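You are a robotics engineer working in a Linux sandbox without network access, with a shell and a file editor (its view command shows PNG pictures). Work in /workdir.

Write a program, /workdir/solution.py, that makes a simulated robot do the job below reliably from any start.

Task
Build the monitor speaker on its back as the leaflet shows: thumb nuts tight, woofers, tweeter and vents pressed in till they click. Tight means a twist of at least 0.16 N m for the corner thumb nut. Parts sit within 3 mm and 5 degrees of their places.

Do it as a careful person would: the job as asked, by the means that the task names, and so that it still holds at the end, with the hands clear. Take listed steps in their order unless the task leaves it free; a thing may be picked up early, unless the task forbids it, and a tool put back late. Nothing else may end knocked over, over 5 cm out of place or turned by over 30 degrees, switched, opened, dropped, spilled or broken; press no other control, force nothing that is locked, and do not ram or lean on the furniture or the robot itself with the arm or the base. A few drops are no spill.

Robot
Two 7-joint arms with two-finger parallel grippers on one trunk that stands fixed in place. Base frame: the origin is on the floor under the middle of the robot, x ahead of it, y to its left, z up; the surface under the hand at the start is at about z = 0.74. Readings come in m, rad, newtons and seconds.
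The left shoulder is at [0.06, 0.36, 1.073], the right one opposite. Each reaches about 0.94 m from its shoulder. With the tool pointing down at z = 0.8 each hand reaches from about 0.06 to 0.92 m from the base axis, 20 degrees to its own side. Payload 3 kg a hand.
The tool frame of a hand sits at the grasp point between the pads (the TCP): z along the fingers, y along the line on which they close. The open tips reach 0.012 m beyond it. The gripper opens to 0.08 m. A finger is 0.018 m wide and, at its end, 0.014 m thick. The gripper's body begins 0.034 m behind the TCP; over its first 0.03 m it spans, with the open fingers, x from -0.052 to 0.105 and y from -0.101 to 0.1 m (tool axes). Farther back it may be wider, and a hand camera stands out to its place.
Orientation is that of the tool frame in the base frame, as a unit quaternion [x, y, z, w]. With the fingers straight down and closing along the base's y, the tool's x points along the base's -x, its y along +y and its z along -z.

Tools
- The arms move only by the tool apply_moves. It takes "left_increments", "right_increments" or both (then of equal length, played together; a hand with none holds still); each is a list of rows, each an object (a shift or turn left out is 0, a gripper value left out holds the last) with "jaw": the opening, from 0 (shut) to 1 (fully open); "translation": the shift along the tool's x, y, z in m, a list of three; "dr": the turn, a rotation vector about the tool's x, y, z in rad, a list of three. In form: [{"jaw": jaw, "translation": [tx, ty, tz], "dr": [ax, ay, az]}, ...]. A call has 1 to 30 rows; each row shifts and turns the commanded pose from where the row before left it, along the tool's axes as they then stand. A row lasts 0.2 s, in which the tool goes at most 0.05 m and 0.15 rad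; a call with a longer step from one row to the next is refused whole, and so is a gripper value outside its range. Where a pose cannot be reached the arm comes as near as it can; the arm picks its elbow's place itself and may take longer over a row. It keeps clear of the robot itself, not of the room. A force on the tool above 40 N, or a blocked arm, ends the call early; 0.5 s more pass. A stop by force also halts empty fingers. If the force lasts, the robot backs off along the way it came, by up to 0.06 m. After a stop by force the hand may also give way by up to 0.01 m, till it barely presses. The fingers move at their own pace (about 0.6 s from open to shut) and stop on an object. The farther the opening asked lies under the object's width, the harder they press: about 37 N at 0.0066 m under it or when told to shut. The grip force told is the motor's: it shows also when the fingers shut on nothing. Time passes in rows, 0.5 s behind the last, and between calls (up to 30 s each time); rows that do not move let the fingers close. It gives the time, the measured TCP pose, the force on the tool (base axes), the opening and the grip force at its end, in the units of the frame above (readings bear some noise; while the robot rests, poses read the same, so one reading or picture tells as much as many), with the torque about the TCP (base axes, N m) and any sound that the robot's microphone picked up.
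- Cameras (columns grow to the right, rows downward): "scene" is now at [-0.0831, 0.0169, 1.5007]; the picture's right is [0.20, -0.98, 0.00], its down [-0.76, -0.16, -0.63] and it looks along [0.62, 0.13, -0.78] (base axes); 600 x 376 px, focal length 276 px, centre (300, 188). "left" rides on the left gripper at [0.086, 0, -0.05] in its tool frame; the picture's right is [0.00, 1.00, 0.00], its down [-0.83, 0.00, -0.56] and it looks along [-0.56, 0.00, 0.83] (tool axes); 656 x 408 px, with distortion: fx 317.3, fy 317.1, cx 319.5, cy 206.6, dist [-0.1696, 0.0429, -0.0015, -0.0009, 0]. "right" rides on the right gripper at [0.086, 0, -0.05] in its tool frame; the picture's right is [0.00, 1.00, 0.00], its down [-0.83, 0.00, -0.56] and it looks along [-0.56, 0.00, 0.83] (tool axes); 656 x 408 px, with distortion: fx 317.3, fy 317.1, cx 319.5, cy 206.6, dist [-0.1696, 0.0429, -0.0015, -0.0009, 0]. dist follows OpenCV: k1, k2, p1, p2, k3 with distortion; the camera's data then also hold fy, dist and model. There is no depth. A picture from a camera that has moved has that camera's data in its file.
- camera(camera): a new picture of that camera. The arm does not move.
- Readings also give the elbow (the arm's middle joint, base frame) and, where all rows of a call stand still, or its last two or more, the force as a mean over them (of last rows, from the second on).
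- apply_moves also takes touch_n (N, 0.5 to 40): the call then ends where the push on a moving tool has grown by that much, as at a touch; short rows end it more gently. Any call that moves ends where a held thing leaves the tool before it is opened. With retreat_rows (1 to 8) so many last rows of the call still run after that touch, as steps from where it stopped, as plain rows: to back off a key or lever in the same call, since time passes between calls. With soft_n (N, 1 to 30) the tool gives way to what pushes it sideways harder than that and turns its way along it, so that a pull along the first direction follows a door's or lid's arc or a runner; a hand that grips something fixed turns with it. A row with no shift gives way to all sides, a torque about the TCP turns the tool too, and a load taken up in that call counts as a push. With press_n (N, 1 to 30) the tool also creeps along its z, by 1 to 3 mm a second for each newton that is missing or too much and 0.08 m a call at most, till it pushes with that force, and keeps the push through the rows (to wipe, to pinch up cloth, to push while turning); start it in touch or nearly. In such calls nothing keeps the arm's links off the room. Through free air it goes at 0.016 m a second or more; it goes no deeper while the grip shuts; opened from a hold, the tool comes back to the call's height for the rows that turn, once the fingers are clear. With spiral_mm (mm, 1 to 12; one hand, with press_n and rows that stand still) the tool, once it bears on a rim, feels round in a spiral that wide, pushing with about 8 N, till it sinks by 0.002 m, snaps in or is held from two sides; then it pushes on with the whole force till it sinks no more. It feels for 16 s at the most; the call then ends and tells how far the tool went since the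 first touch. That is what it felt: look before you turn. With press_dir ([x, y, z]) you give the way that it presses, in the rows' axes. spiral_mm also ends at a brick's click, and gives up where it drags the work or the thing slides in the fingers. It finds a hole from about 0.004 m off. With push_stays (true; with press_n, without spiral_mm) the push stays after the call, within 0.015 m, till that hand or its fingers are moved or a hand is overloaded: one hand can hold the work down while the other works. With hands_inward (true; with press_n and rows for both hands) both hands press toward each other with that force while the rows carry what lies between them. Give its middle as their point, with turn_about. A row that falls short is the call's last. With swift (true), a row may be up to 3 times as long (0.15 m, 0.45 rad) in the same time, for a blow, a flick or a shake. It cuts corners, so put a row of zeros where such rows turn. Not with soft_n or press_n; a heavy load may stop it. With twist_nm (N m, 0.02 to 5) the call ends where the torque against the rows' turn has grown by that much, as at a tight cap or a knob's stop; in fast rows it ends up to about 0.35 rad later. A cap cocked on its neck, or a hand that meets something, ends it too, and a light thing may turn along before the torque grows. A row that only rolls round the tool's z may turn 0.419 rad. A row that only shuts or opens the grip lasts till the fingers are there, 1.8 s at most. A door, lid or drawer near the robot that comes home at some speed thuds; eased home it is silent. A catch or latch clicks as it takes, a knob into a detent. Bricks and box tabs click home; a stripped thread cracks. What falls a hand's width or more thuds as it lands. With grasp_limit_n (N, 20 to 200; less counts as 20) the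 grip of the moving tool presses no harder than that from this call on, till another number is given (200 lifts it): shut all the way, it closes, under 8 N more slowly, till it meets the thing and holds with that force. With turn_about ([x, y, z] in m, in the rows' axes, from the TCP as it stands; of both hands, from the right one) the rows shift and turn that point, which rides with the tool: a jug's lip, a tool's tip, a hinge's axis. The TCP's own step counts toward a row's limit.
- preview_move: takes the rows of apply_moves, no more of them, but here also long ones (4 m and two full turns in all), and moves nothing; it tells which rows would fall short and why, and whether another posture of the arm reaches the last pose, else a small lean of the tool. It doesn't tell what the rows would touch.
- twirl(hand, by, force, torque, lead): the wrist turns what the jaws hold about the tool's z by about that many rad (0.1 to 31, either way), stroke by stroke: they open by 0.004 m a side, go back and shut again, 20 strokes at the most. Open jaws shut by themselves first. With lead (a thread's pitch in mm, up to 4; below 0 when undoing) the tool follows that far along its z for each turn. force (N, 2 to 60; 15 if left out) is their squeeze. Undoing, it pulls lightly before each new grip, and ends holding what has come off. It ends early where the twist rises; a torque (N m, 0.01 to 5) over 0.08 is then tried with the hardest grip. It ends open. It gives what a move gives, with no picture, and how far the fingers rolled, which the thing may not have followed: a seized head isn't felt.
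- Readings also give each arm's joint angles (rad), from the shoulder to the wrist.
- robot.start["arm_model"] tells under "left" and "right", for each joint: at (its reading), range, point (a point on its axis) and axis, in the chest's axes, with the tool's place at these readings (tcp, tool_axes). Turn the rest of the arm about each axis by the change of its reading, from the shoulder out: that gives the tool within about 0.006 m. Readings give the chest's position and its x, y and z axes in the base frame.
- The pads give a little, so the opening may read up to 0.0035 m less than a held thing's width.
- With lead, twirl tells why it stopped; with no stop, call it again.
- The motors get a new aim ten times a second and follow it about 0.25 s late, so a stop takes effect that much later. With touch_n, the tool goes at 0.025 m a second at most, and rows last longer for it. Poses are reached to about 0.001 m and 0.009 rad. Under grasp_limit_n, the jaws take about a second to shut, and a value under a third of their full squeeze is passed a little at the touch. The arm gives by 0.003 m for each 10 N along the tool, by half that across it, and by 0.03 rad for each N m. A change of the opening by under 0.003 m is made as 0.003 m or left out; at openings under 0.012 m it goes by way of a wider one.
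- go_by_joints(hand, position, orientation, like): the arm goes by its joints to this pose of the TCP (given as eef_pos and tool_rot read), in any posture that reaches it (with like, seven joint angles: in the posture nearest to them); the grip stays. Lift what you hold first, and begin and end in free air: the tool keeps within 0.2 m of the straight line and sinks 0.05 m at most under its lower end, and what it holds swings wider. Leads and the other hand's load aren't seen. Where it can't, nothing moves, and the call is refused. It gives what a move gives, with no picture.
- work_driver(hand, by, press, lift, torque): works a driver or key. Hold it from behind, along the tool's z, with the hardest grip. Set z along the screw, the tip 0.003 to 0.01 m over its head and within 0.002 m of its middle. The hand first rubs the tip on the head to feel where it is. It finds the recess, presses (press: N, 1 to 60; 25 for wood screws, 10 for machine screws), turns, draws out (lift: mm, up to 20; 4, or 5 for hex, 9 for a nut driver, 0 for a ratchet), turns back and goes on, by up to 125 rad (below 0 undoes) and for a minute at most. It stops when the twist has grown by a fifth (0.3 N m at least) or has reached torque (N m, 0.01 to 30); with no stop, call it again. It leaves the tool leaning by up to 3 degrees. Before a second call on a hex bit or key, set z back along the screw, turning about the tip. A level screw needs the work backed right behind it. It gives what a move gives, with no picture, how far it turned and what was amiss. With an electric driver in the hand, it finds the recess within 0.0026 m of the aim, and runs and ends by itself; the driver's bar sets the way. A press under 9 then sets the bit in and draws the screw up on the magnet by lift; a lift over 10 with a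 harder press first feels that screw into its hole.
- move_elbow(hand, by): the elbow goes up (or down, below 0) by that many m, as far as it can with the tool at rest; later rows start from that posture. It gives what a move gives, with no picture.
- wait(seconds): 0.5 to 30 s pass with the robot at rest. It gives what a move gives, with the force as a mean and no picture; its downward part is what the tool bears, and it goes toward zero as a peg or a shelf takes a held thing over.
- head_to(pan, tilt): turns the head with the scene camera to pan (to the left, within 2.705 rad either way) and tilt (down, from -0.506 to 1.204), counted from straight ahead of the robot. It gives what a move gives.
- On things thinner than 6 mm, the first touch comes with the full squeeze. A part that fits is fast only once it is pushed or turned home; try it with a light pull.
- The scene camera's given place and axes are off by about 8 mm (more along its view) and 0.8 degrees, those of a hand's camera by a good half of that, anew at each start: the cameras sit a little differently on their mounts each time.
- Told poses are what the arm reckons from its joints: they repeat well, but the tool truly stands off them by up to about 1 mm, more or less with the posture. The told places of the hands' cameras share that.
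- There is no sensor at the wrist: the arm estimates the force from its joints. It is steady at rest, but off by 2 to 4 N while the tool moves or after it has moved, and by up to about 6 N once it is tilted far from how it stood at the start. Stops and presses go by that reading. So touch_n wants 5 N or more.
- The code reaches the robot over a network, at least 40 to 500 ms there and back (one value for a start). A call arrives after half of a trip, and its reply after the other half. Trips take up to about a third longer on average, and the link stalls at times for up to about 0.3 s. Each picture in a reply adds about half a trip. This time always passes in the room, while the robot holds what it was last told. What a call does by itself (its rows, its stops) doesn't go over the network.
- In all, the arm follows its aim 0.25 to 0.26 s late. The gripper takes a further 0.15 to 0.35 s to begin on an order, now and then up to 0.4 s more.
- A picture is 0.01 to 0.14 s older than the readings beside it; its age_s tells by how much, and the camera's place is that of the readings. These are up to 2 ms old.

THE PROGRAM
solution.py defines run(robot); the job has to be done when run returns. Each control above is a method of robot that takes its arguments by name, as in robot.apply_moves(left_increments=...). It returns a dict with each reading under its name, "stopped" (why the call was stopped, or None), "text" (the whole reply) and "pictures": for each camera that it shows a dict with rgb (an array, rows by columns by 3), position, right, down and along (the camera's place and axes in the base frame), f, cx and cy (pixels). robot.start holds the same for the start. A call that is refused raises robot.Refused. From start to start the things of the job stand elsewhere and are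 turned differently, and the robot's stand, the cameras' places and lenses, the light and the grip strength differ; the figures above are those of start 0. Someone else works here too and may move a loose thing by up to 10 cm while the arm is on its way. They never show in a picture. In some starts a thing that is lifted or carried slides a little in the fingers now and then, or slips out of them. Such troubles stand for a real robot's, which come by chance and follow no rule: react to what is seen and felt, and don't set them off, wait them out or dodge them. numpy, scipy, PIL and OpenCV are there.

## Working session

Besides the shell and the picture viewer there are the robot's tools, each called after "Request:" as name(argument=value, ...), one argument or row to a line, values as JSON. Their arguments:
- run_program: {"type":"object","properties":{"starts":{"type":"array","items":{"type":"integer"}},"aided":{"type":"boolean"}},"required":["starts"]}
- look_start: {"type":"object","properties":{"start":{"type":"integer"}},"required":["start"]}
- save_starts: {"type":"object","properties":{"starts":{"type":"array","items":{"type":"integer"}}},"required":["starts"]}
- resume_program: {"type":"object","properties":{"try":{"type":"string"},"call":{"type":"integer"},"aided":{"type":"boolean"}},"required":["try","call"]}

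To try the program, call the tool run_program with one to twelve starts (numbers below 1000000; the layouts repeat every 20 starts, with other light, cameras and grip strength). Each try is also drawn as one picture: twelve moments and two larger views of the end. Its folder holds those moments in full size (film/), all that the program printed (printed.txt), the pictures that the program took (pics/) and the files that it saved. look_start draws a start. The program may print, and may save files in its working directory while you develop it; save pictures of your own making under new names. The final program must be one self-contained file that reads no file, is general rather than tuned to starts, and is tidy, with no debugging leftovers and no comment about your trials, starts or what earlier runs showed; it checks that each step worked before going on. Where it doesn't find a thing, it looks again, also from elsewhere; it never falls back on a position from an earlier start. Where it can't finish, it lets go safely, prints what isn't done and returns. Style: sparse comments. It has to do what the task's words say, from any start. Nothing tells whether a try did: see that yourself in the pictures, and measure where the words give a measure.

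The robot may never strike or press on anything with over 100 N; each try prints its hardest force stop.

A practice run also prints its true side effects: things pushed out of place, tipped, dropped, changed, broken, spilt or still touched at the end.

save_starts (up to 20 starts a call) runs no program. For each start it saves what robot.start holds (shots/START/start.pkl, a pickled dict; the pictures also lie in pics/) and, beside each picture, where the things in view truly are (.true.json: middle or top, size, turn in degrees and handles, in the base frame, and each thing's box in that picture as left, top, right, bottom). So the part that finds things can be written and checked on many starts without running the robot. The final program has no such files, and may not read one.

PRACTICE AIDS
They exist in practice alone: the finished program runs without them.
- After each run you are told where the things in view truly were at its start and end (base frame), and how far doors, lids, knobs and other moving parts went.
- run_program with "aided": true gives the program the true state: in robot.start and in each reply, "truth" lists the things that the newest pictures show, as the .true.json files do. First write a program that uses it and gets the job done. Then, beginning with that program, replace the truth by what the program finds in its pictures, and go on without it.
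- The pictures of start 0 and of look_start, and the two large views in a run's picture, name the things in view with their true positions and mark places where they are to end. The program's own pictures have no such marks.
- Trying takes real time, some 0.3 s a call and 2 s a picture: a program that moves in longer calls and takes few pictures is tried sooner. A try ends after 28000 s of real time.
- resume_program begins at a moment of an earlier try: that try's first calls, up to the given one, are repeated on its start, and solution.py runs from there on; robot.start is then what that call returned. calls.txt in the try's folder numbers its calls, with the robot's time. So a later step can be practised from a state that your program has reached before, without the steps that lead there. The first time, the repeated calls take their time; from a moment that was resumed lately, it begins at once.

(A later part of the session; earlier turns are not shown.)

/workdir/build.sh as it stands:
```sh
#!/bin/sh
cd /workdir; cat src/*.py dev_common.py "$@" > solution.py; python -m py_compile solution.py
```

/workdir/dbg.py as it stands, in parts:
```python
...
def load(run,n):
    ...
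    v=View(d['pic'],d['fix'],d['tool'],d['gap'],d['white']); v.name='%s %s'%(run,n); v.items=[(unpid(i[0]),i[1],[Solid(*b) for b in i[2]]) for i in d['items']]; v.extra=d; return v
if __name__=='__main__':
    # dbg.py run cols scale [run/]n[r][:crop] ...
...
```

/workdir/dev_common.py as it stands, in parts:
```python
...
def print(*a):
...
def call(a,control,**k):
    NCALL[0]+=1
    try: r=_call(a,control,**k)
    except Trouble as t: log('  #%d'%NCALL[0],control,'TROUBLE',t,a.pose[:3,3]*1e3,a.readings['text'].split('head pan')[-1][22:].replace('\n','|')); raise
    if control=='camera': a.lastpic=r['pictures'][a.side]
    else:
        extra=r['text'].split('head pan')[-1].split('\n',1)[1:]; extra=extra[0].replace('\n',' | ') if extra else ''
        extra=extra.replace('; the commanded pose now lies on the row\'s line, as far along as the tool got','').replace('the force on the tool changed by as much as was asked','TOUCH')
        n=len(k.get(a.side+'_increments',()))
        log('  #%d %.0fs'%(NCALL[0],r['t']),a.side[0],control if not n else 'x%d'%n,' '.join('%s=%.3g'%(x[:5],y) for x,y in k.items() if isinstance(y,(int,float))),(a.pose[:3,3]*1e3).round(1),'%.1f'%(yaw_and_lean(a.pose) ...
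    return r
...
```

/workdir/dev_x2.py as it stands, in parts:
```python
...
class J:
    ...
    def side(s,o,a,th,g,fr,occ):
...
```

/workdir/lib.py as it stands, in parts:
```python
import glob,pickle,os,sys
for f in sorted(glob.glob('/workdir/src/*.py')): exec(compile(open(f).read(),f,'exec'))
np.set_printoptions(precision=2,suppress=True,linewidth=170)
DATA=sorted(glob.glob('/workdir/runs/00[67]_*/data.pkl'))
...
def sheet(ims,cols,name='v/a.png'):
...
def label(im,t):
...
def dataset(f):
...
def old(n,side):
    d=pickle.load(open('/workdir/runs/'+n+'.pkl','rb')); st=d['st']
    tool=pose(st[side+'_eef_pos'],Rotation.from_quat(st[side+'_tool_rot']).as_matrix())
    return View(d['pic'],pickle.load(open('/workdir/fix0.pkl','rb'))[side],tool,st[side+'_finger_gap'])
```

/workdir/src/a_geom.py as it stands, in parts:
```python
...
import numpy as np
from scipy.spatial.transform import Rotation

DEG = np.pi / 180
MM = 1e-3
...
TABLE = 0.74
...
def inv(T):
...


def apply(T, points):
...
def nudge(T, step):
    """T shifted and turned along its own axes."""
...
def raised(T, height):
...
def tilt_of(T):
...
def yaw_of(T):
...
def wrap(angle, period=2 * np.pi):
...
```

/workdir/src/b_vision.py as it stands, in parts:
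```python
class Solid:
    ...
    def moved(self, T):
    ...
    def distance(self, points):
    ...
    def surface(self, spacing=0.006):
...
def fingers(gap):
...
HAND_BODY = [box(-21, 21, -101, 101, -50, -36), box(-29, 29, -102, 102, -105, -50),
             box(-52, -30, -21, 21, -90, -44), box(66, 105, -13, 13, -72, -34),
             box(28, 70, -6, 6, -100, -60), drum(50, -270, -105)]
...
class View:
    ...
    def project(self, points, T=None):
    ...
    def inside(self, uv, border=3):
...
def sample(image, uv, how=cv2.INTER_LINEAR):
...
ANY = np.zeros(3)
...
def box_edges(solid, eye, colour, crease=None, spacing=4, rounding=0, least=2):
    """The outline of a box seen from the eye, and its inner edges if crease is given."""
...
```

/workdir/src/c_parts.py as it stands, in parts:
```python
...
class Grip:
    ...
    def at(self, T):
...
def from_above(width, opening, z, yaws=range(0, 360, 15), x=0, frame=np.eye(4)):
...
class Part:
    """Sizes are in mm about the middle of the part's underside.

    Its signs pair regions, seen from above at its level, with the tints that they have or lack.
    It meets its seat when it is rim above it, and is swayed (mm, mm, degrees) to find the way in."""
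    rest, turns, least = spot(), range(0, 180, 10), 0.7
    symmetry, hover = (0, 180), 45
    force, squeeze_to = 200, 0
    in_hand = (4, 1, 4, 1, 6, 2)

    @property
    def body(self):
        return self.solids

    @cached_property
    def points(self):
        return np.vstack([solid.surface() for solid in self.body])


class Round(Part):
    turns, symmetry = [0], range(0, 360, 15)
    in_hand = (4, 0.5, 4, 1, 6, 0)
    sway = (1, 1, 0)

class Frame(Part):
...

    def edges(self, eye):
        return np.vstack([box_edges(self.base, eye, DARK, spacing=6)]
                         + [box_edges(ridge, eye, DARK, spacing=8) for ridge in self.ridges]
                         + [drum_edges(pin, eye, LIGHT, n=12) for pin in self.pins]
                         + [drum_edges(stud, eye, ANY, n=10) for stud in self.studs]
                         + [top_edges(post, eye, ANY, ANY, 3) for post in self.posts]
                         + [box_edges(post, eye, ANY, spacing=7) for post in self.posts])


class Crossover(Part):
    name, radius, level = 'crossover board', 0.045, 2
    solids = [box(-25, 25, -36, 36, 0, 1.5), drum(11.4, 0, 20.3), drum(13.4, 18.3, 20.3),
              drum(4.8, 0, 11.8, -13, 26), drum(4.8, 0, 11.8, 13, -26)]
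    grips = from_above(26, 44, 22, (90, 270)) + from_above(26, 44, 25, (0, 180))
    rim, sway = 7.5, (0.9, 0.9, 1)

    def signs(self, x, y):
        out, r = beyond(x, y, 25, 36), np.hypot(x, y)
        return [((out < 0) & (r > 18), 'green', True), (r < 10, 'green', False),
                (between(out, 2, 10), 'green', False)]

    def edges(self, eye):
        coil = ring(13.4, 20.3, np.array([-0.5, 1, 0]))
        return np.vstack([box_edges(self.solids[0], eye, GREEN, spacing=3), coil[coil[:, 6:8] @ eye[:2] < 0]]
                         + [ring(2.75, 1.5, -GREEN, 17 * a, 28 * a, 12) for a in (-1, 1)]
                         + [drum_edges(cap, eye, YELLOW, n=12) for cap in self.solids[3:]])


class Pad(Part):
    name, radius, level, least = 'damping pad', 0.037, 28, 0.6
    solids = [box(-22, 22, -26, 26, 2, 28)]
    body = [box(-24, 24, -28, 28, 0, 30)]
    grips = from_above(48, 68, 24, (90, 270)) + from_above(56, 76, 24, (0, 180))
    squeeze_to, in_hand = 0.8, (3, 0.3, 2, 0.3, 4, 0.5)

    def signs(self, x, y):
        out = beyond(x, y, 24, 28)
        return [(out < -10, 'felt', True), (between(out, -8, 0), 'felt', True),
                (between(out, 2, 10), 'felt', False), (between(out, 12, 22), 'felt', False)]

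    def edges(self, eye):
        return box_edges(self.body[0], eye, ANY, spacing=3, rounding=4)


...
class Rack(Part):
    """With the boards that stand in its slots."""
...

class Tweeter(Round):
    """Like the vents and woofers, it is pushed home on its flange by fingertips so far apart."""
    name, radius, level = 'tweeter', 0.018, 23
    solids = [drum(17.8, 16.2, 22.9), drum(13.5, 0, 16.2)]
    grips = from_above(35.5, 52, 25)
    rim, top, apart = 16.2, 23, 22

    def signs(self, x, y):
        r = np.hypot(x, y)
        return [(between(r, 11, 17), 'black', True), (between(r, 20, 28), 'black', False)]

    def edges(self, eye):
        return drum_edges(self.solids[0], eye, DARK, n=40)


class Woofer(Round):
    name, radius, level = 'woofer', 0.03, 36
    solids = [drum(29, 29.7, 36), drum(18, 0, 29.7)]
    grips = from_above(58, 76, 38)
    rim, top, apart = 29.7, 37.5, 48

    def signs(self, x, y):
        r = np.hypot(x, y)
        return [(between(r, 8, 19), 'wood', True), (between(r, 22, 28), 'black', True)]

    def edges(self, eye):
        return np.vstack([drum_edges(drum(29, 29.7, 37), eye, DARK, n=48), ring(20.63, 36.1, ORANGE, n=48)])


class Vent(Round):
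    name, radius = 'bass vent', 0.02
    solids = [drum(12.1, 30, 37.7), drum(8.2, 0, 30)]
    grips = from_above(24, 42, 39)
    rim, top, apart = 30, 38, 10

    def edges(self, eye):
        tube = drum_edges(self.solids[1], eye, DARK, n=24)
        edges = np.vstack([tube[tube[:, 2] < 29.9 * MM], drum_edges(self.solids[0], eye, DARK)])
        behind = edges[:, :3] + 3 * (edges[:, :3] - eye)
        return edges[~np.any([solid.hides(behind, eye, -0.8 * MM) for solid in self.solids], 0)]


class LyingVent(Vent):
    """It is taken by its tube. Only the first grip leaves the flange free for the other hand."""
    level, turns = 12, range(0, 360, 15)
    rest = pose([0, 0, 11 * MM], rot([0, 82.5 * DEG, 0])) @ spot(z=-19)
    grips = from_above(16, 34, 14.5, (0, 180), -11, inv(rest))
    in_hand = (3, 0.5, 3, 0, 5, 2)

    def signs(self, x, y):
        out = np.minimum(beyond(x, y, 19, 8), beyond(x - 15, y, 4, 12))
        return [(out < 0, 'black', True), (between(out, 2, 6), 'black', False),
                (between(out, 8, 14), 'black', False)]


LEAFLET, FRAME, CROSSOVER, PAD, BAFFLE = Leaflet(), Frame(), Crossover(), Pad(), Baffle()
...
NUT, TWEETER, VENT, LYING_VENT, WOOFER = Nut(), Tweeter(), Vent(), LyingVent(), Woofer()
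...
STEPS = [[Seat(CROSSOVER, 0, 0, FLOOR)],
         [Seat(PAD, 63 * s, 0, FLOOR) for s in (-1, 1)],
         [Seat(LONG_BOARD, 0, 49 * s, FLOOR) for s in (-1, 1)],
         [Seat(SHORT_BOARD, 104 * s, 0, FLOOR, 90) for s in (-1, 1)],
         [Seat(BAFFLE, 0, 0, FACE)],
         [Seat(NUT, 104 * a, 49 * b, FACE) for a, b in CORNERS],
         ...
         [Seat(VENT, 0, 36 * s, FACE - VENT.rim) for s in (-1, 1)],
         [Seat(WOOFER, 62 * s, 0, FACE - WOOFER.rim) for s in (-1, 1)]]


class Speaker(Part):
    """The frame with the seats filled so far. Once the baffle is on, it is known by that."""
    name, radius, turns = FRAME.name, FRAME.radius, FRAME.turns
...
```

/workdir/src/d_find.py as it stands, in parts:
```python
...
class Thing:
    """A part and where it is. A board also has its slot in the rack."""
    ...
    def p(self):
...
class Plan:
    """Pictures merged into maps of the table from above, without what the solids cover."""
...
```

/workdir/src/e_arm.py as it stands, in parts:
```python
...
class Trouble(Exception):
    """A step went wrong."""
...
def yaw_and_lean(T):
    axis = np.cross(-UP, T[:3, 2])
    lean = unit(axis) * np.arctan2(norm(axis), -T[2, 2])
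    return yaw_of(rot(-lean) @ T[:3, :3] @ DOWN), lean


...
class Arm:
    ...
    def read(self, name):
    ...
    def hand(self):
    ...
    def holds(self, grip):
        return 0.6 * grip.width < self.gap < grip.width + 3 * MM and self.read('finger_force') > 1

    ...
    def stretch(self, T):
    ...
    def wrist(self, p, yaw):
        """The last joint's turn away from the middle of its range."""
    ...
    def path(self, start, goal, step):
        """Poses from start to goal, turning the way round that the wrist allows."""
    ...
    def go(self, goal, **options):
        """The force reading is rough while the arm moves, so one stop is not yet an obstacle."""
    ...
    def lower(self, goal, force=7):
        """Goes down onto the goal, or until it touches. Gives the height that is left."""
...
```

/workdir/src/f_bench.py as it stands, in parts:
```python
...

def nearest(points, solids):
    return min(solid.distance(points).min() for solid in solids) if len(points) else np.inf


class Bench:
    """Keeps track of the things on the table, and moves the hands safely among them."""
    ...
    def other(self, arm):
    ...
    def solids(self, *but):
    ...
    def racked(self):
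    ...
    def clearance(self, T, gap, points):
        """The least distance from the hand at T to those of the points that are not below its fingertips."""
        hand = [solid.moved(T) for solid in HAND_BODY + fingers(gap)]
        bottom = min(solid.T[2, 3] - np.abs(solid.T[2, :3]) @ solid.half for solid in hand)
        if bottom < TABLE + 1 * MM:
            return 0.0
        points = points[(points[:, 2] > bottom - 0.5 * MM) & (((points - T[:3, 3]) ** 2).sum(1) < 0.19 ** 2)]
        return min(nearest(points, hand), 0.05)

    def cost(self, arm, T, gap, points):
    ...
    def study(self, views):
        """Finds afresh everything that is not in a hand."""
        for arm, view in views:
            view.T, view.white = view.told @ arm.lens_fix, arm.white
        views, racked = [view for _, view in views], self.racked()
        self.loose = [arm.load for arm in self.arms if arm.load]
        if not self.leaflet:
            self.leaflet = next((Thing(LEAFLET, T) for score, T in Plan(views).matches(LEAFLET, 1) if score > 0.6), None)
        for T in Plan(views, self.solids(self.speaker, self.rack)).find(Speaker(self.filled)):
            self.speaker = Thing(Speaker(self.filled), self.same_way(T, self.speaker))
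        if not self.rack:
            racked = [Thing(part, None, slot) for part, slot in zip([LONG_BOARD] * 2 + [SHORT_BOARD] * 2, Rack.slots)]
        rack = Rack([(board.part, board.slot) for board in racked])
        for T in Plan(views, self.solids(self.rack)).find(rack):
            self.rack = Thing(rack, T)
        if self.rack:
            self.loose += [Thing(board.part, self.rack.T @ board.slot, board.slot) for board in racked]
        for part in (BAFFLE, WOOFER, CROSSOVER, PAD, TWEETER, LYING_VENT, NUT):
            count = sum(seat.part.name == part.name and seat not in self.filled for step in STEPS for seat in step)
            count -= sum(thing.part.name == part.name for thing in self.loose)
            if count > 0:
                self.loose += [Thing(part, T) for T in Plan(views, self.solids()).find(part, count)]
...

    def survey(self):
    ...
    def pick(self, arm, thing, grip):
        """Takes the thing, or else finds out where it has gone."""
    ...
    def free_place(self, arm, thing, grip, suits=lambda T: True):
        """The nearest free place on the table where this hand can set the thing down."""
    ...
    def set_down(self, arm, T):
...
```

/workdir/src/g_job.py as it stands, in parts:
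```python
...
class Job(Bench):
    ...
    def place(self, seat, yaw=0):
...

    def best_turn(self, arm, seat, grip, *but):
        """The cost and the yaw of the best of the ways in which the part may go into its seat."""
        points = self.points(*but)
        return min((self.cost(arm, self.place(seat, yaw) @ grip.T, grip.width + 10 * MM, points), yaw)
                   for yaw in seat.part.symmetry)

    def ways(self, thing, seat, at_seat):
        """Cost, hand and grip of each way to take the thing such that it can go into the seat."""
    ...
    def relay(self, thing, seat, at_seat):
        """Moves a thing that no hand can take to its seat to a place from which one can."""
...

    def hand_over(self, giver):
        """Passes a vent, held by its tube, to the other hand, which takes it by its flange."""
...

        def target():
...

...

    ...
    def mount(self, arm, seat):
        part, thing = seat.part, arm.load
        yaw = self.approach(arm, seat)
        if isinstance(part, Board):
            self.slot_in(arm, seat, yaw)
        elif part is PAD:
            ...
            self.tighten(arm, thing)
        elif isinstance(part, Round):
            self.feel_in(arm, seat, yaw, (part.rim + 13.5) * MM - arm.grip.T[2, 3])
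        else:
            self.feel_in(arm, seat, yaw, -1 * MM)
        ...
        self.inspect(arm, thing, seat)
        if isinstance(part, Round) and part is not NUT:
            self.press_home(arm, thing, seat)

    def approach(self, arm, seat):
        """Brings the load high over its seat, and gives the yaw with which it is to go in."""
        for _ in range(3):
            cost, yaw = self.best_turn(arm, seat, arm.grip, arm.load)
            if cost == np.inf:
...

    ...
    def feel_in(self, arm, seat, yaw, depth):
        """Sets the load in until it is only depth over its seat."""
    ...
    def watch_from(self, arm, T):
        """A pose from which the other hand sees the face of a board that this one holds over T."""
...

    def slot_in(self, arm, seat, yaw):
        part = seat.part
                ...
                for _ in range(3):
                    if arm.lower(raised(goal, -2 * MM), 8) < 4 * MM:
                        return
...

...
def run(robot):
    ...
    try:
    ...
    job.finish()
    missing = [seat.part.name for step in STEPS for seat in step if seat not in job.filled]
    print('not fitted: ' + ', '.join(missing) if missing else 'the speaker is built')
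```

```bash
cd /workdir && python - <<'E'
import re
def sub(f,a,b,n=1):
    s=open(f).read(); assert s.count(a)>=1,(f,a); open(f,'w').write(s.replace(a,b) if n==0 else s.replace(a,b,n))
sub('dev_common.py',"a.force.round(0)","np.round(a.read('force'))")
sub('src/f_bench.py','''        hand = [solid.moved(T) for solid in HAND_BODY + fingers(gap)]
        bottom = min(solid.T[2, 3] - np.abs(solid.T[2, :3]) @ solid.half for solid in hand)
        if bottom < TABLE + 1 * MM:
            return 0.0
        points = points[(points[:, 2] > bottom - 0.5 * MM) & (((points - T[:3, 3]) ** 2).sum(1) < 0.19 ** 2)]
        return min(nearest(points, hand), 0.05)
''','''        hand = HAND_BODY + fingers(gap)
        middles, halves = np.array([s.T[:3, 3] for s in hand]), np.array([s.half for s in hand])
        bottom = (apply(T, middles)[:, 2] - halves @ np.abs(T[2, :3])).min()
        if bottom < TABLE + 1 * MM:
            return 0.0
        points = apply(inv(T), points[points[:, 2] > bottom - 0.5 * MM])
        points = points[(np.abs(points) < [0.15, 0.15, 0.3]).all(1)]
        outside = np.maximum(np.abs(points[:, None] - middles) - halves, 0)
        return np.sqrt((outside ** 2).sum(-1).min(initial=0.045 ** 2))
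''')
sub('src/f_bench.py','''def nearest(points, solids):
    return min(solid.distance(points).min() for solid in solids) if len(points) else np.inf


''','')
sub('src/c_parts.py','''    @cached_property
    def points(self):
        return np.vstack([solid.surface() for solid in self.body])

''','''    @cached_property
    def points(self):
        return np.vstack([solid.surface() for solid in self.body])

    def let_go(self, grip):
        """How far over its seat the part is when the fingers open."""
        return 0.0

''')
sub('src/c_parts.py','''class Tweeter(Round):
    """Like the vents and woofers, it is pushed home on its flange by fingertips so far apart."""
''','''class Plug(Round):
    """It is set into its hole, and then pushed home on its flange by fingertips so far apart."""

    def let_go(self, grip):
        return (self.rim + 13.5) * MM - grip.T[2, 3]


class Tweeter(Plug):
''')
sub('src/c_parts.py','class Woofer(Round)','class Woofer(Plug)')
sub('src/c_parts.py','class Vent(Round)','class Vent(Plug)')
sub('src/g_job.py','''        points = self.points(*but)
        return min((self.cost(arm, self.place(seat, yaw) @ grip.T, grip.width + 10 * MM, points), yaw)
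                   for yaw in seat.part.symmetry)
''','''        points, height = self.points(*but), seat.part.let_go(grip)
        return min((self.cost(arm, raised(self.place(seat, yaw) @ grip.T, height), grip.width + 10 * MM, points), yaw)
                   for yaw in seat.part.symmetry)
''')
sub('src/g_job.py','''        elif isinstance(part, Round):
            self.feel_in(arm, seat, yaw, (part.rim + 13.5) * MM - arm.grip.T[2, 3])
''','''        elif isinstance(part, Plug):
            self.feel_in(arm, seat, yaw, part.let_go(arm.grip))
''')
sub('src/g_job.py',"if isinstance(part, Round) and part is not NUT:","if isinstance(part, Plug):")
E
cat > t_j1.py <<'E'
# offline: study + planning on the datasets
from lib import *
import time
class FakeRobot:
    start=pickle.load(open('shots/0/start.pkl','rb'))
def studied(k):
    j=Job(FakeRobot); f='v/study%d.pkl'%k
    if not os.path.exists(f):
        d=dataset(DATA[k]); V=[]
        for v in d['views']:
            if v['tag']=='survey':
                a=j.arms[v['side']=='right']; a.lens_fix=inv(v['view'].told)@v['view'].T; a.white=v['view'].white; V.append((a,v['view']))
        j.study(V)
        nm=lambda p:[k for k,v in globals().items() if v is p and k.isupper()][0]
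        pickle.dump((d['name'],j.speaker.T,j.rack.T,j.leaflet.T,[(nm(t.part),t.T,t.slot) for t in j.loose],j.clutter,j.room),open(f,'wb'))
    j.name,S,R,L,loose,j.clutter,j.room=pickle.load(open(f,'rb'))
    j.loose=[Thing(globals()[n],T,s) for n,T,s in loose]
    j.speaker=Thing(Speaker(),S); j.leaflet=Thing(LEAFLET,L); j.rack=Thing(Rack([(t.part,t.slot) for t in j.racked()]),R)
    return j
def why(j,arm,T,gap,but):
    o=['str%.3f wr%.0f'%(arm.stretch(T),arm.wrist(T[:3,3],yaw_and_lean(T)[0])/DEG)]
    for t in j.things(but):
        c=j.clearance(T,gap,apply(t.T,t.part.points))
        if c<.012: o.append('%s %.1f'%(t.part.name.split()[-1],c*1e3))
    return ' '.join(o)
if __name__=='__main__':
  for k in map(int,sys.argv[1:]):
    t0=time.time(); j=studied(k); out=['%d %s'%(k,j.name)]; notes=[]
    for step in STEPS:
        for seat in sorted(step, key=lambda seat: -j.arms[0].stretch(j.place(seat))):
            things=[t for t in j.loose if t.part.name==seat.part.name]; at={}
            W=[w for t in things for w in j.ways(t,seat,at)]
            if W: c,a,t,g=min(W,key=lambda w:w[0]); s='%s%s%.1f'%(seat.part.name.split()[-1][:3],a.side[0].upper(),c)
            else:
                t=things[0]; rec=[]; j.pick=lambda a,t,g:(rec.append((a,g)),True)[1]; j.set_down=lambda a,T:rec.append(T)
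                try: j.relay(t,seat,at); s='RELAY(%s %s lean%.0f %s->%s)'%(seat.part.name,rec[0][0].side,tilt_of(t.T@rec[0][1].T)/DEG,t.p[:2].round(2),rec[1][:2,3].round(2))
                except Trouble as e:
                    s='FAIL(%s)'%(seat.part.name); notes.append('%s at %s seat %s: %s'%(seat.part.name,t.p[:2],j.place(seat)[:2,3],{(a.side[0],seat.part.grips.index(g)):round(c,1) for (a,g),c in at.items()}))
                    if min(at.values())==np.inf:
                      for a in j.arms:
                        for g in seat.part.grips[:4]:
                            T=raised(j.place(seat)@g.T,seat.part.let_go(g))
                            if a.stretch(T)<.85: notes.append('   %s %s'%(a.side,why(j,a,T,g.width+.01,t)))
            if W and isinstance(seat.part,Board):
                G=j.place(seat,j.best_turn(a,seat,g,t)[1])@g.T; a.readings[a.side+'_eef_pos']=G[:3,3]; a.load=t
                try: s+='w%.0f'%wrap((yaw_and_lean(j.watch_from(a,j.place(seat)))[0]-yaw_of(j.place(seat)))/DEG-90,180)
                except Trouble: s+='NOWATCH'
                a.load=None
            out.append(s); j.loose.remove(t); j.filled.append(seat); j.speaker.part=Speaker(j.filled)
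    print(*out,'%.0fs'%(time.time()-t0)); [print('    ',n) for n in notes]
E
(python t_j1.py 0 1 2 3 4 5 > v/j1a.txt 2>&1 &  python t_j1.py 6 7 8 9 10 11 > v/j1b.txt 2>&1; wait); cat v/j1a.txt v/j1b.txt
```

```text
0 22 boaL0.0 padL4.0 RELAY(damping pad left lean38 [0.6  0.22]->[0.66 0.28]) boaL3.7w30 boaL2.2w20 boaL0.9w0 boaL0.8w0 bafL0.6 nutR1.0 nutR1.0 nutR1.2 nutR1.2 tweR0.6 venR1.3 FAIL(bass vent) wooR2.2 wooL3.3 17s
     bass vent at [ 0.4  -0.14] seat [0.46 0.03]: {('r', 0): np.float64(1.3), ('l', 0): np.float64(1.3)}
1 23 boaL0.3 padR3.2 padR6.5 boaL4.2w0 boaL2.4w0 FAIL(short side board) boaL0.5w30 bafR0.4 nutR1.8 nutL2.0 nutL1.3 nutR1.4 tweL0.4 venL5.4 FAIL(bass vent) wooR0.9 wooR0.4 19s
     short side board at [0.59 0.35] seat [ 0.74 -0.01]: {('l', 0): inf, ('l', 1): inf, ('r', 0): inf, ('r', 1): inf}
        left str0.771 wr-20 leaflet 0.0
        left str0.771 wr160 leaflet 0.0
        right str0.763 wr-166 leaflet 0.0
        right str0.763 wr14 leaflet 0.0
     bass vent at [ 0.69 -0.16] seat [0.64 0.03]: {('r', 0): np.float64(1.1), ('l', 0): np.float64(1.0)}
2 27 boaR0.3 padR5.0 padL5.1 boaL4.5w10 boaL2.6w-0 boaR1.7w0 boaL0.8w-10 bafR0.5 nutR1.8 nutR1.1 nutR2.3 nutR2.6 tweR0.2 venR2.2 venR3.1 wooR0.4 wooR0.3 18s
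3 24 boaL0.6 padL3.3 padL5.8 boaL4.0w-0 boaL2.4w-0 FAIL(short side board) boaL0.5w30 bafL0.3 nutR1.8 nutL2.6 nutR1.0 nutR1.0 tweR0.1 venR5.3 FAIL(bass vent) wooR1.0 wooR0.4 17s
     short side board at [0.52 0.36] seat [0.73 0.02]: {('l', 0): inf, ('l', 1): inf, ('r', 0): inf, ('r', 1): inf}
        left str0.751 wr-25 leaflet 0.0
        left str0.751 wr155 leaflet 0.0
        right str0.772 wr-172 leaflet 0.0
        right str0.772 wr8 leaflet 0.0
     bass vent at [ 0.51 -0.1 ] seat [0.63 0.07]: {('r', 0): np.float64(1.3), ('l', 0): np.float64(1.0)}
4 25 boaL0.2 padL3.2 FAIL(damping pad) boaL3.8w40 boaL2.3w30 boaL0.8w0 boaL0.7w-10 bafL0.4 nutL1.4 nutL1.7 nutR2.1 FAIL(thumb nut) tweL3.0 venR1.2 venR2.2 wooR1.3 RELAY(woofer right lean27 [ 0.88 -0.09]->[ 0.68 -0.08]) 17s
     damping pad at [0.8  0.34] seat [0.65 0.24]: {('l', 0): inf, ('l', 1): inf, ('l', 2): np.float64(3.4), ('l', 3): np.float64(3.4), ('r', 0): inf, ('r', 1): inf, ('r', 2): inf, ('r', 3): inf}
     thumb nut at [0.77 0.02] seat [0.6  0.28]: {('l', 0): np.float64(1.0), ('r', 0): inf}
5 28 boaL1.8 padL4.8 padL4.6 boaL4.1w0 boaL2.5w0 boaL2.2w30 boaL0.6w20 bafL0.3 nutL1.1 nutL1.0 nutR1.0 nutR1.2 tweR0.2 venR1.0 venR1.1 wooR1.1 wooR1.1 17s
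6 29 boaR0.2 padL3.0 padL3.1 boaL3.8w30 boaL2.8w30 boaL1.0w0 boaL0.9w0 bafL0.5 nutR1.1 nutR1.0 nutL1.2 RELAY(thumb nut right lean15 [ 0.67 -0.09]->[ 0.64 -0.12]) tweR1.0 venR1.2 venL1.5 wooR0.1 wooL3.6 18s
7 30 boaL0.4 padL2.6 padL2.8 boaL4.1w-10 boaL2.6w-10 boaL0.6w30 boaL0.6w20 bafL0.2 nutL1.4 nutL1.2 nutR1.0 nutR1.3 tweL0.0 venR1.5 venR2.2 wooL1.1 wooL1.2 17s
8 33 boaL0.2 padL3.1 RELAY(damping pad left lean0 [0.69 0.25]->[ 0.48 -0.08]) boaL3.7w30 boaL2.3w30 boaL0.8w0 boaL0.8w0 bafL0.5 nutL1.0 nutR1.0 FAIL(thumb nut) nutR1.5 tweR0.1 venL1.9 FAIL(bass vent) wooR0.1 wooR1.4 19s
     thumb nut at [ 0.57 -0.05] seat [0.62 0.2 ]: {('l', 0): np.float64(1.0), ('r', 0): inf}
     bass vent at [0.67 0.06] seat [0.54 0.09]: {('r', 0): np.float64(1.3), ('l', 0): np.float64(1.2)}
9 34 boaR1.7 padL2.8 padL5.1 boaL3.9w0 boaL3.7w0 boaL2.3w50 boaL0.7w-20 bafL0.4 nutL1.0 nutL1.1 nutR1.0 nutL1.5 tweR0.5 venR1.2 venR1.3 wooL0.2 wooR0.4 17s
10 36 boaR0.2 padL2.7 padL3.5 boaL4.0w0 boaL2.5w0 boaL0.8w20 boaL0.6w-10 bafR0.4 nutR1.2 nutL1.4 nutR1.2 nutL4.2 tweL0.0 venR1.3 venR2.6 wooR0.3 wooR0.3 17s
11 39 boaL0.8 padL2.9 padL2.8 boaL3.8w30 boaL2.6w30 boaL0.9w0 boaL0.8w0 bafL0.5 nutR1.3 nutR1.0 nutL3.5 nutR1.8 tweR4.6 venR1.4 FAIL(bass vent) wooL0.1 wooL0.1 17s
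     bass vent at [ 0.77 -0.06] seat [0.57 0.12]: {('r', 0): np.float64(1.5), ('l', 0): np.float64(1.2)}
```

```bash
cd /workdir && cat > t_j2.py <<'E'
from t_j1 import *
ims=[]
for k in map(int,sys.argv[1:]):
    j=studied(k); d=dataset(DATA[k]); V=[v['view'] for v in d['views'] if v['tag']=='survey']
    P=Plan(V,(),(.6,0),(.36,.52)); pts=np.dstack([P.X,P.Y,np.full(P.X.shape,TABLE+.01)]); tot=np.zeros(pts.shape); W=np.zeros(P.X.shape)+1e-9
    for v,m in zip(V,P.masks):
        uv=v.project(pts); w=(v.inside(uv)&(sample(m,uv,cv2.INTER_NEAREST)>0))/((pts-v.eye)**2).sum(-1)**5
        tot+=sample(v.image,uv)*w[...,None]; W+=w
    im=(np.clip(tot/W[...,None]/1.6,0,1)**.7*255).astype(np.uint8); im=cv2.resize(im[::-1,::-1],None,fx=1.5,fy=1.5)
    px=lambda p:np.c_[(.52-p[:,1])/.002*1.5,(.96-p[:,0])/.002*1.5].astype(int)
    for q in px(j.clutter): im[np.clip(q[1],0,im.shape[0]-1),np.clip(q[0],0,im.shape[1]-1)]=(255,0,0)
    for t in j.things():
        cv2.polylines(im,[cv2.convexHull(px(apply(t.T,t.part.points)))],True,(0,255,0),1)
    ims.append(label(im,'%d %s'%(k,j.name)))
sheet(ims,2)
E
python t_j2.py 0 1 4 8
```

```text
(no output)
```

View /workdir/v/a.png

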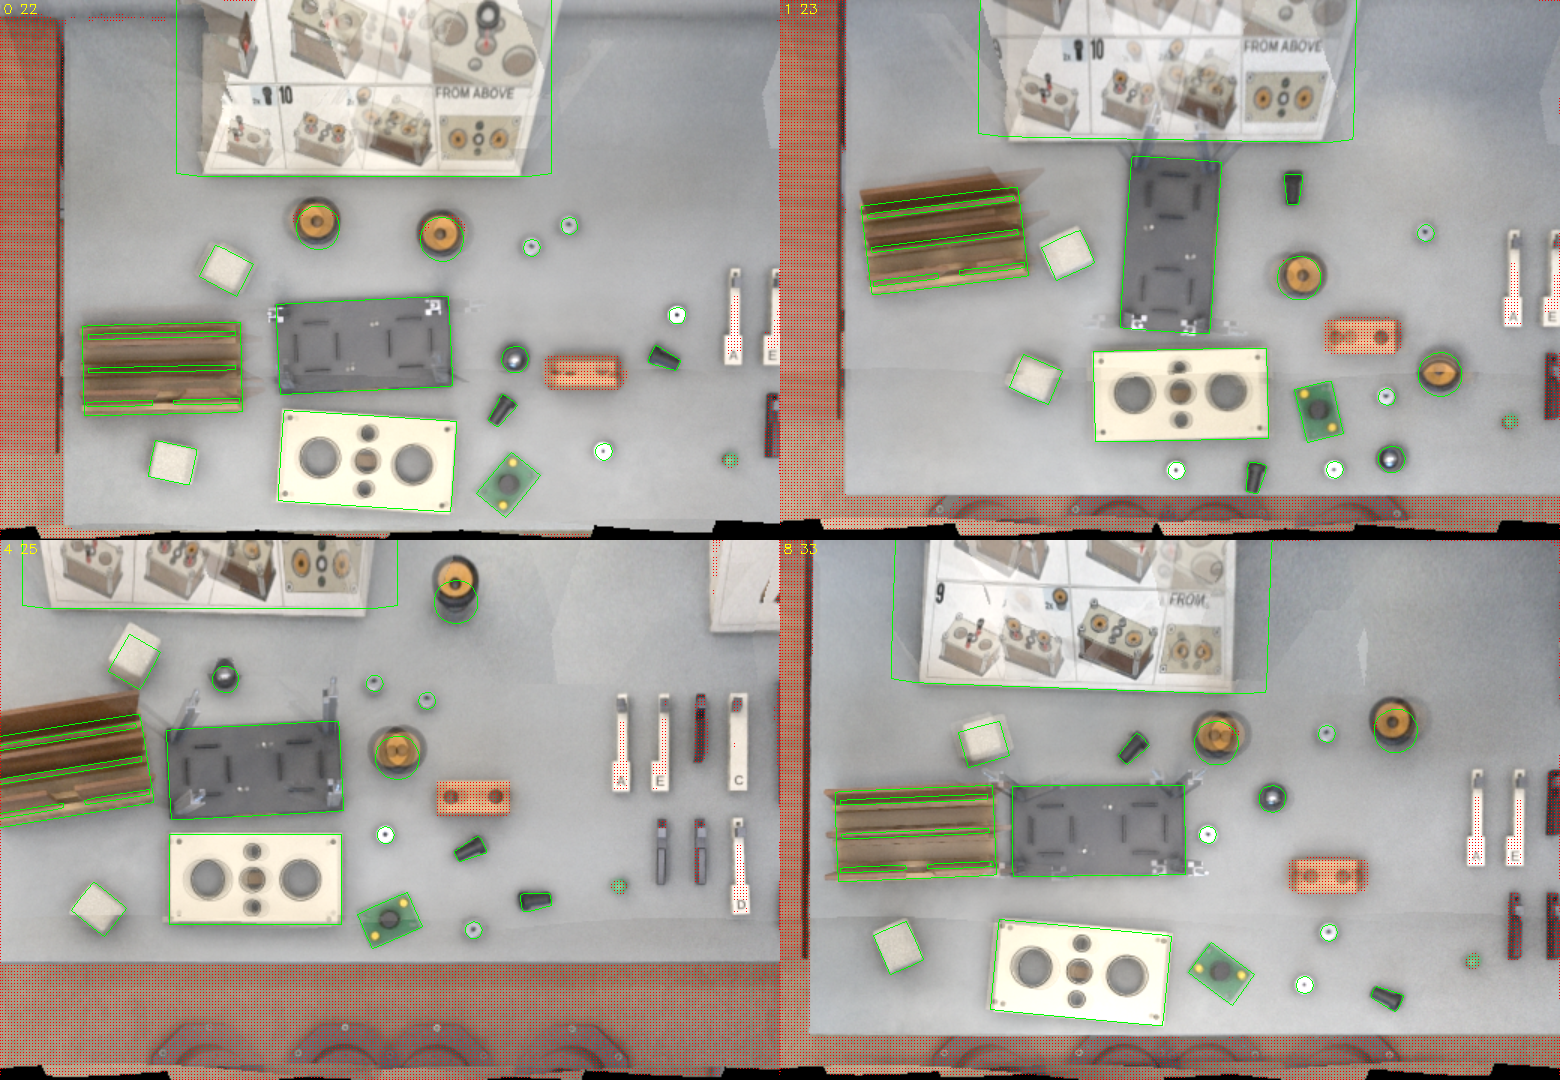

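```bash
cd /workdir && cat > ed.py <<'E'
def sub(f,a,b):
    s=open(f).read(); assert s.count(a)==1,(f,s.count(a),a); open(f,'w').write(s.replace(a,b))
def between(f,a,b,new):
    s=open(f).read(); i=s.index(a); k=s.index(b,i); open(f,'w').write(s[:i]+new+s[k:])
A,B,C,D,E,F,G=['/workdir/src/'+n+'.py' for n in 'a_geom b_vision c_parts d_find e_arm f_bench g_job'.split()]
E
python - <<'X'
from ed import *
sub(A,"from scipy.spatial.transform","from scipy.optimize import linear_sum_assignment\nfrom scipy.spatial.transform")
sub(C,'''        """How far over its seat the part is when the fingers open."""
        return 0.0
''','''        """How far over its seat the part may be when the fingers open, the best first."""
        return [0.0]
''')
sub(C,"        return (self.rim + 13.5) * MM - grip.T[2, 3]\n","        return [(self.rim + 13.5) * MM - grip.T[2, 3]]\n")
sub(C,'''    It meets its seat when it is rim above it, and is swayed (mm, mm, degrees) to find the way in."""''','''    It meets its seat when it is rim above it, and is swayed (mm, mm, degrees) to find the way in.
    Its spare grips only serve to move it out of a tight place."""''')
sub(C,"    symmetry, hover = (0, 180), 45\n","    symmetry, hover, spare = (0, 180), 45, []\n")
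sub(C,'''    rim, sway = 7.5, (0.9, 0.9, 1)
''','''    spare = from_above(26, 44, 25)
    rim, sway = 7.5, (0.9, 0.9, 1)
''')
sub(C,'''    squeeze_to, in_hand = 0.8,''','''    spare = [grip for a in (-24, -12, 12, 24)
             for grip in from_above(52, 76, 27, (90 + a, 270 + a)) + from_above(60, 80, 27, (a, 180 + a))]
    squeeze_to, in_hand = 0.8,''')
sub(C,'''    def edges(self, eye):
        return box_edges(self.solids[0], eye, ANY, ANY, 3, 1)
''','''    def let_go(self, grip):
        return np.arange(0, 40, 6) * MM

    def edges(self, eye):
        return box_edges(self.solids[0], eye, ANY, ANY, 3, 1)
''')
sub(C,'''    """It is taken by its tube. Only the first grip leaves the flange free for the other hand."""''','''    """It is taken by its tube, such that the flange stays free for the other hand."""''')
sub(C,'''    grips = from_above(16, 34, 14.5, (0, 180), -11, inv(rest))
''','''    grips = from_above(16, 34, 14.5, [0], -11, inv(rest))
    spare = from_above(16, 34, 14.5, [180], -3, inv(rest)) + from_above(38, 58, 14.5, (90, 270), 0, inv(rest))
''')
between(G,"    def best_turn","    def hand_over",'''    def best_turn(self, arm, seat, grip, thing):
        """The cost, the yaw and the height of release of the best way into the seat."""
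        points = self.points(thing)
        return min((self.cost(arm, raised(self.place(seat, yaw) @ grip.T, height), grip.width + 10 * MM, points)
                    + k / 2, yaw, height)
                   for yaw in seat.part.symmetry for k, height in enumerate(seat.part.let_go(grip)))

    def best_way(self, thing, seat, at_seat):
        """The cost, the hand and the grip with which the thing is best taken to the seat."""
        best, points = (np.inf, None, None), self.points(thing)
        for arm in self.arms:
            for grip in thing.part.grips:
                last = self.other(arm) if thing.part is LYING_VENT else arm
                key = last, seat, seat.part.grips[0] if isinstance(seat.part, Round) else grip
                if key not in at_seat:
                    at_seat[key] = self.best_turn(*key, thing)[0]
                if at_seat[key] < best[0]:
                    cost = at_seat[key] + self.cost(arm, thing.T @ grip.T, grip.opening, points)
                    best = (cost, arm, grip) if cost < best[0] else best
        return best

    def choose(self, seat, at_seat):
        """The thing for the seat, with the other empty seats of its kind in mind."""
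        things = [thing for thing in self.loose if thing.part.name == seat.part.name]
        seats = [seat] + [s for s in SEATS if s.part is seat.part and s is not seat and s not in self.filled]
        if things:
            costs = [[min(self.best_way(thing, s, at_seat)[0], 30) for thing in things] for s in seats[:len(things)]]
            return things[linear_sum_assignment(costs)[1][0]]

    def fetch(self, seat):
        """Gives the hand that then holds a part for the seat."""
        for _ in range(6):
            at_seat = {}
            thing = self.choose(seat, at_seat)
            if not thing:
                self.survey()
                continue
            _, arm, grip = self.best_way(thing, seat, at_seat)
            if not arm:
                self.relay(thing, seat, at_seat)
            elif self.pick(arm, thing, grip):
                return self.hand_over(arm) if thing.part is LYING_VENT else arm
        raise Trouble('it was not found')

    def relay(self, thing, seat, at_seat):
        """Moves a thing that no hand can take to its seat to a place from which one can."""
        least = min(cost for key, cost in at_seat.items() if key[1] is seat)

        def suits(T):
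            before, thing.T = thing.T, T
            cost = self.best_way(thing, seat, at_seat)[0]
            thing.T = before
            return cost < least + 2.5

        points, picks = self.points(thing), []
        for grip in thing.part.grips + thing.part.spare if least < np.inf and thing.slot is None else []:
            for lean in (0, -15, 15, -27, 27, -38, 38):
                T = raised(nudge(thing.T @ grip.T, [0, 0, 0, 0, lean * DEG, 0]), 3 * MM if lean else 0)
                picks += [(abs(lean) / 15 + self.cost(arm, T, grip.opening, points), arm, grip.at(inv(thing.T) @ T))
                          for arm in self.arms]
        for cost, arm, grip in sorted(picks, key=lambda pick: pick[0])[:4]:
            T = self.free_place(arm, thing, grip, suits) if cost < np.inf else None
            if T is not None:
                if self.pick(arm, thing, grip):
                    self.set_down(arm, T)
                return
        raise Trouble('it is out of reach')

''')
sub(C,"for s in (-1, 1)]]\n\n\nclass Speaker","for s in (-1, 1)]]\nSEATS = [seat for step in STEPS for seat in step]\n\n\nclass Speaker")
sub(F,"for step in STEPS for seat in step)","for seat in SEATS)")
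sub(G,"for step in STEPS for seat in step if","for seat in SEATS if")
sub(G,"        yaw = self.approach(arm, seat)\n","        yaw, height = self.approach(arm, seat)\n")
sub(G,"self.slot_in(arm, seat, yaw)","self.slot_in(arm, seat, yaw, height)")
sub(G,"part.let_go(arm.grip))\n        else","part.let_go(arm.grip)[0])\n        else")
sub(G,'''and gives the yaw with which it is to go in."""''','''and gives the yaw and the height at which to let it go."""''')
sub(G,"            cost, yaw = self.best_turn(","            cost, yaw, height = self.best_turn(")
sub(G,"                return yaw\n","                return yaw, height\n")
sub(G,"def slot_in(self, arm, seat, yaw):","def slot_in(self, arm, seat, yaw, height):")
sub(G,"arm.lower(raised(goal, -2 * MM), 8)","arm.lower(raised(goal, height - 2 * MM), 8)")
sub('t_j1.py','''            things=[t for t in j.loose if t.part.name==seat.part.name]; at={}
            W=[w for t in things for w in j.ways(t,seat,at)]
            if W: c,a,t,g=min(W,key=lambda w:w[0]); s='%s%s%.1f'%(seat.part.name.split()[-1][:3],a.side[0].upper(),c)
            else:
                t=things[0]; rec=[];''','''            at={}; t=j.choose(seat,at); c,a,g=j.best_way(t,seat,at); W=a
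            if W: s='%s%s%.1f'%(seat.part.name.split()[-1][:3],a.side[0].upper(),c)
            else:
                rec=[];''')
sub('t_j1.py',"{(a.side[0],seat.part.grips.index(g)):round(c,1) for (a,g),c in at.items()}","{(a.side[0],seat.part.grips.index(g)):round(float(c),1) for (a,s_,g),c in at.items() if s_ is seat}")
sub('t_j1.py',"seat.part.let_go(g))","seat.part.let_go(g)[-1])")
sub('t_j1.py',"                G=j.place(seat,j.best_turn(a,seat,g,t)[1])@g.T;","                s+='h%.0f'%(j.best_turn(a,seat,g,t)[2]*1e3); G=j.place(seat,j.best_turn(a,seat,g,t)[1])@g.T;")
sub('t_j1.py',"s='RELAY(%s %s lean%.0f %s->%s)'%(seat.part.name,rec[0][0].side,","s='RELAY(%s %s cl%.1f w%.0f lean%.0f %s->%s)'%(seat.part.name,rec[0][0].side,1e3*j.clearance(t.T@rec[0][1].T,rec[0][1].opening,j.points(t)),rec[0][1].width*1e3,")
X
(python t_j1.py 0 1 2 3 4 5 > v/j1a.txt 2>&1 &  python t_j1.py 6 7 8 9 10 11 > v/j1b.txt 2>&1; wait); cat v/j1a.txt v/j1b.txt
```

```text
0 22 boaL0.0 padL4.0 RELAY(damping pad left cl14.3 w60 lean0 [0.6  0.22]->[0.66 0.28]) boaL2.7h12w30 boaL1.2h12w20 boaL0.9h0w0 boaL0.8h0w0 bafL0.6 nutR1.0 nutR1.2 nutL1.3 nutR1.0 tweR0.6 venR1.3 RELAY(bass vent right cl20.9 w38 lean0 [ 0.4  -0.14]->[ 0.39 -0.18]) wooL3.3 wooR2.2 4s
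1 23 boaL0.3 padR3.2 padR6.5 boaL3.2h12w0 boaL1.4h12w0 boaL6.5h36w30 boaL0.6h0w30 bafR0.4 nutR1.8 nutL2.0 nutL1.3 nutR1.4 tweL0.4 venL5.4 FAIL(bass vent) wooR0.9 wooR0.4 3s
     bass vent at [ 0.69 -0.16] seat [0.64 0.03]: {('r', 0): 1.1, ('l', 0): 1.0}
2 27 boaR0.3 padR5.4 padL3.7 boaL3.5h12w10 boaL1.6h12w-0 boaR1.7h0w0 boaL0.8h0w-10 bafR0.5 nutR3.4 nutR1.0 nutR1.8 nutR1.6 tweR0.2 venR2.2 venR3.1 wooR0.4 wooR0.3 3s
3 24 boaL0.6 padL6.1 padR2.9 boaL2.9h12w-0 boaL1.4h12w-0 boaL6.0h36w40 boaL0.5h0w30 bafL0.3 nutR1.8 nutL2.6 nutR1.0 nutR1.0 tweR0.1 venR5.3 RELAY(bass vent right cl29.4 w38 lean15 [ 0.51 -0.1 ]->[ 0.5  -0.15]) wooR1.0 wooR0.4 3s
4 25 boaL0.2 padL3.2 RELAY(damping pad left cl14.4 w52 lean15 [0.8  0.34]->[0.5  0.48]) boaL2.8h12w40 boaL1.3h12w30 boaL0.8h0w0 boaL0.7h0w-10 bafL0.4 RELAY(thumb nut left cl3.7 w22 lean15 [0.77 0.02]->[ 0.68 -0.1 ]) nutL1.1 nutR2.1 nutL1.9 tweL3.0 venR1.2 venR2.2 wooR1.3 RELAY(woofer right cl45.0 w58 lean27 [ 0.88 -0.09]->[ 0.68 -0.08]) 3s
5 28 boaL1.8 padL5.5 padL3.7 boaL3.1h12w0 boaL2.8h12w0 boaL2.1h12w30 boaL0.6h0w20 bafL0.3 nutL1.1 nutL1.0 nutR1.0 nutR1.2 tweR0.2 venR1.1 venR1.0 wooR1.1 wooR1.1 3s
6 29 boaR0.2 padL3.0 padL3.1 boaL2.9h12w30 boaL2.6h12w30 boaL1.0h0w0 boaL0.9h0w0 bafL0.5 RELAY(thumb nut right cl9.9 w22 lean15 [ 0.67 -0.09]->[ 0.64 -0.12]) nutR1.0 nutL1.0 nutL1.2 tweR1.0 venR1.2 venL1.5 wooR0.1 wooL3.6 3s
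7 30 boaL0.4 padL2.6 padL2.8 boaL3.1h12w-10 boaL1.6h12w-10 boaL0.6h0w30 boaL0.6h0w20 bafL0.2 nutL1.5 nutL1.2 nutR1.0 nutR1.3 tweL0.0 venR1.5 venR2.2 wooL1.2 wooR0.8 2s
8 33 boaL0.2 padL3.1 RELAY(damping pad left cl21.6 w60 lean27 [0.69 0.25]->[ 0.48 -0.08]) boaL2.7h12w30 boaL1.2h12w30 boaL0.8h0w0 boaL0.8h0w0 bafL0.5 nutR1.0 nutR1.0 RELAY(thumb nut right cl4.7 w22 lean27 [ 0.57 -0.05]->[ 0.54 -0.1 ]) nutL1.0 tweR0.1 FAIL(bass vent) venL1.5 wooR0.1 wooR1.4 4s
     bass vent at [0.67 0.06] seat [0.61 0.1 ]: {('r', 0): 1.6, ('l', 0): 1.2}
9 34 boaR1.7 padL3.8 padL3.6 boaL2.9h12w0 boaL1.4h12w0 boaL2.2h12w50 boaL0.7h0w-20 bafL0.4 nutL1.0 nutL1.5 nutR1.0 nutL1.1 tweR0.5 venR1.2 venR1.3 wooL0.2 wooR0.4 3s
10 36 boaR0.2 padL3.5 padR2.7 boaL2.9h12w0 boaL2.8h12w0 boaL0.9h0w20 boaL0.5h0w-10 bafR0.4 nutR1.4 nutL1.4 nutL4.2 nutR1.0 tweL0.0 venR1.3 venR2.6 wooR0.3 wooR0.3 4s
11 39 boaL0.8 padL3.6 padL2.8 boaL3.1h12w30 boaL2.6h12w30 boaL0.9h0w0 boaL0.8h0w0 bafL0.5 nutR1.3 nutR1.0 nutL3.5 nutL1.2 tweR4.6 venR1.4 RELAY(bass vent right cl18.7 w16 lean15 [ 0.77 -0.06]->[ 0.69 -0.12]) wooL0.1 wooL0.1 3s
```

```bash
cd /workdir && python - <<'X'
from ed import *
sub(C,'''    Its spare grips only serve to move it out of a tight place."""''','''    Its spare grips, the best first, only serve to move it out of a tight place."""''')
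sub(C,"    spare = [grip for a in (-24, -12, 12, 24)\n","    spare = [grip for a in (-12, 12, -24, 24)\n")
sub(C,'''    spare = from_above(16, 34, 14.5, [180], -3, inv(rest)) + from_above(38, 58, 14.5, (90, 270), 0, inv(rest))
''','''    spare = from_above(44, 58, 14.5, [a + b for a in (0, -15, 15, -30, 30, 45) for b in range(0, 360, 90)], 0, inv(rest))
''')
sub(E,"0.6 * grip.width < self.gap <","3 * MM < self.gap <")
sub(G,"+ k / 2, yaw, height)","+ 2 * k ** 0.5, yaw, height)")
sub(G,'''        points, picks = self.points(thing), []
        for grip in thing.part.grips + thing.part.spare if least < np.inf and thing.slot is None else []:
            for lean in (0, -15, 15, -27, 27, -38, 38):
                T = raised(nudge(thing.T @ grip.T, [0, 0, 0, 0, lean * DEG, 0]), 3 * MM if lean else 0)
                picks += [(abs(lean) / 15 + self.cost(arm, T, grip.opening, points), arm, grip.at(inv(thing.T) @ T))
                          for arm in self.arms]
        for cost, arm, grip in sorted(picks, key=lambda pick: pick[0])[:4]:
''','''        part, points, picks = thing.part, self.points(thing), []
        grips = [(0, grip) for grip in part.grips] + list(zip(np.linspace(0.5, 2, len(part.spare)), part.spare))
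        for extra, grip in grips if least < np.inf and thing.slot is None else []:
            for lean in (0, -15, 15, -27, 27, -38, 38):
                T = raised(nudge(thing.T @ grip.T, [0, 0, 0, 0, lean * DEG, 0]), 3 * MM if lean else 0)
                picks += [(extra + abs(lean) / 15 + self.cost(arm, T, grip.opening, points), arm,
                           grip.at(inv(thing.T) @ T)) for arm in self.arms]
        picks.sort(key=lambda pick: pick[0])
        for cost, arm, grip in picks[:2] + [pick for pick in picks if pick[1] is not picks[0][1]][:2]:
''')
X
(python t_j1.py 0 1 2 3 4 5 > v/j1a.txt 2>&1 &  python t_j1.py 6 7 8 9 10 11 > v/j1b.txt 2>&1; wait); cat v/j1a.txt v/j1b.txt | grep -o -E '^[0-9]+ [0-9]+|RELAY\([^)]*\)|FAIL.*|h[1-9][0-9]*w|^ .*'
```

```text
0 22
RELAY(damping pad left cl20.7 w60 lean27 [0.6  0.22]->[0.66 0.28])
RELAY(bass vent right cl20.9 w44 lean0 [ 0.4  -0.14]->[ 0.39 -0.18])
1 23
h36w
RELAY(bass vent right cl19.9 w44 lean15 [ 0.69 -0.16]->[ 0.66 -0.22])
2 27
3 24
h36w
RELAY(bass vent right cl29.4 w44 lean15 [ 0.51 -0.1 ]->[ 0.5  -0.15])
4 25
RELAY(damping pad left cl5.6 w52 lean0 [0.8  0.34]->[0.5  0.48])
RELAY(thumb nut left cl3.7 w22 lean15 [0.77 0.02]->[ 0.68 -0.1 ])
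RELAY(woofer right cl45.0 w58 lean27 [ 0.88 -0.09]->[ 0.68 -0.08])
5 28
6 29
RELAY(thumb nut right cl9.9 w22 lean15 [ 0.67 -0.09]->[ 0.64 -0.12])
7 30
8 33
RELAY(damping pad left cl21.6 w60 lean27 [0.69 0.25]->[ 0.48 -0.08])
RELAY(thumb nut right cl4.7 w22 lean27 [ 0.57 -0.05]->[ 0.54 -0.1 ])
FAIL(bass vent) venL1.5 wooR0.1 wooR1.4 5s
     bass vent at [0.67 0.06] seat [0.61 0.1 ]: {('r', 0): 1.6, ('l', 0): 1.2}
9 34
10 36
11 39
RELAY(bass vent right cl18.7 w16 lean15 [ 0.77 -0.06]->[ 0.69 -0.12])
```

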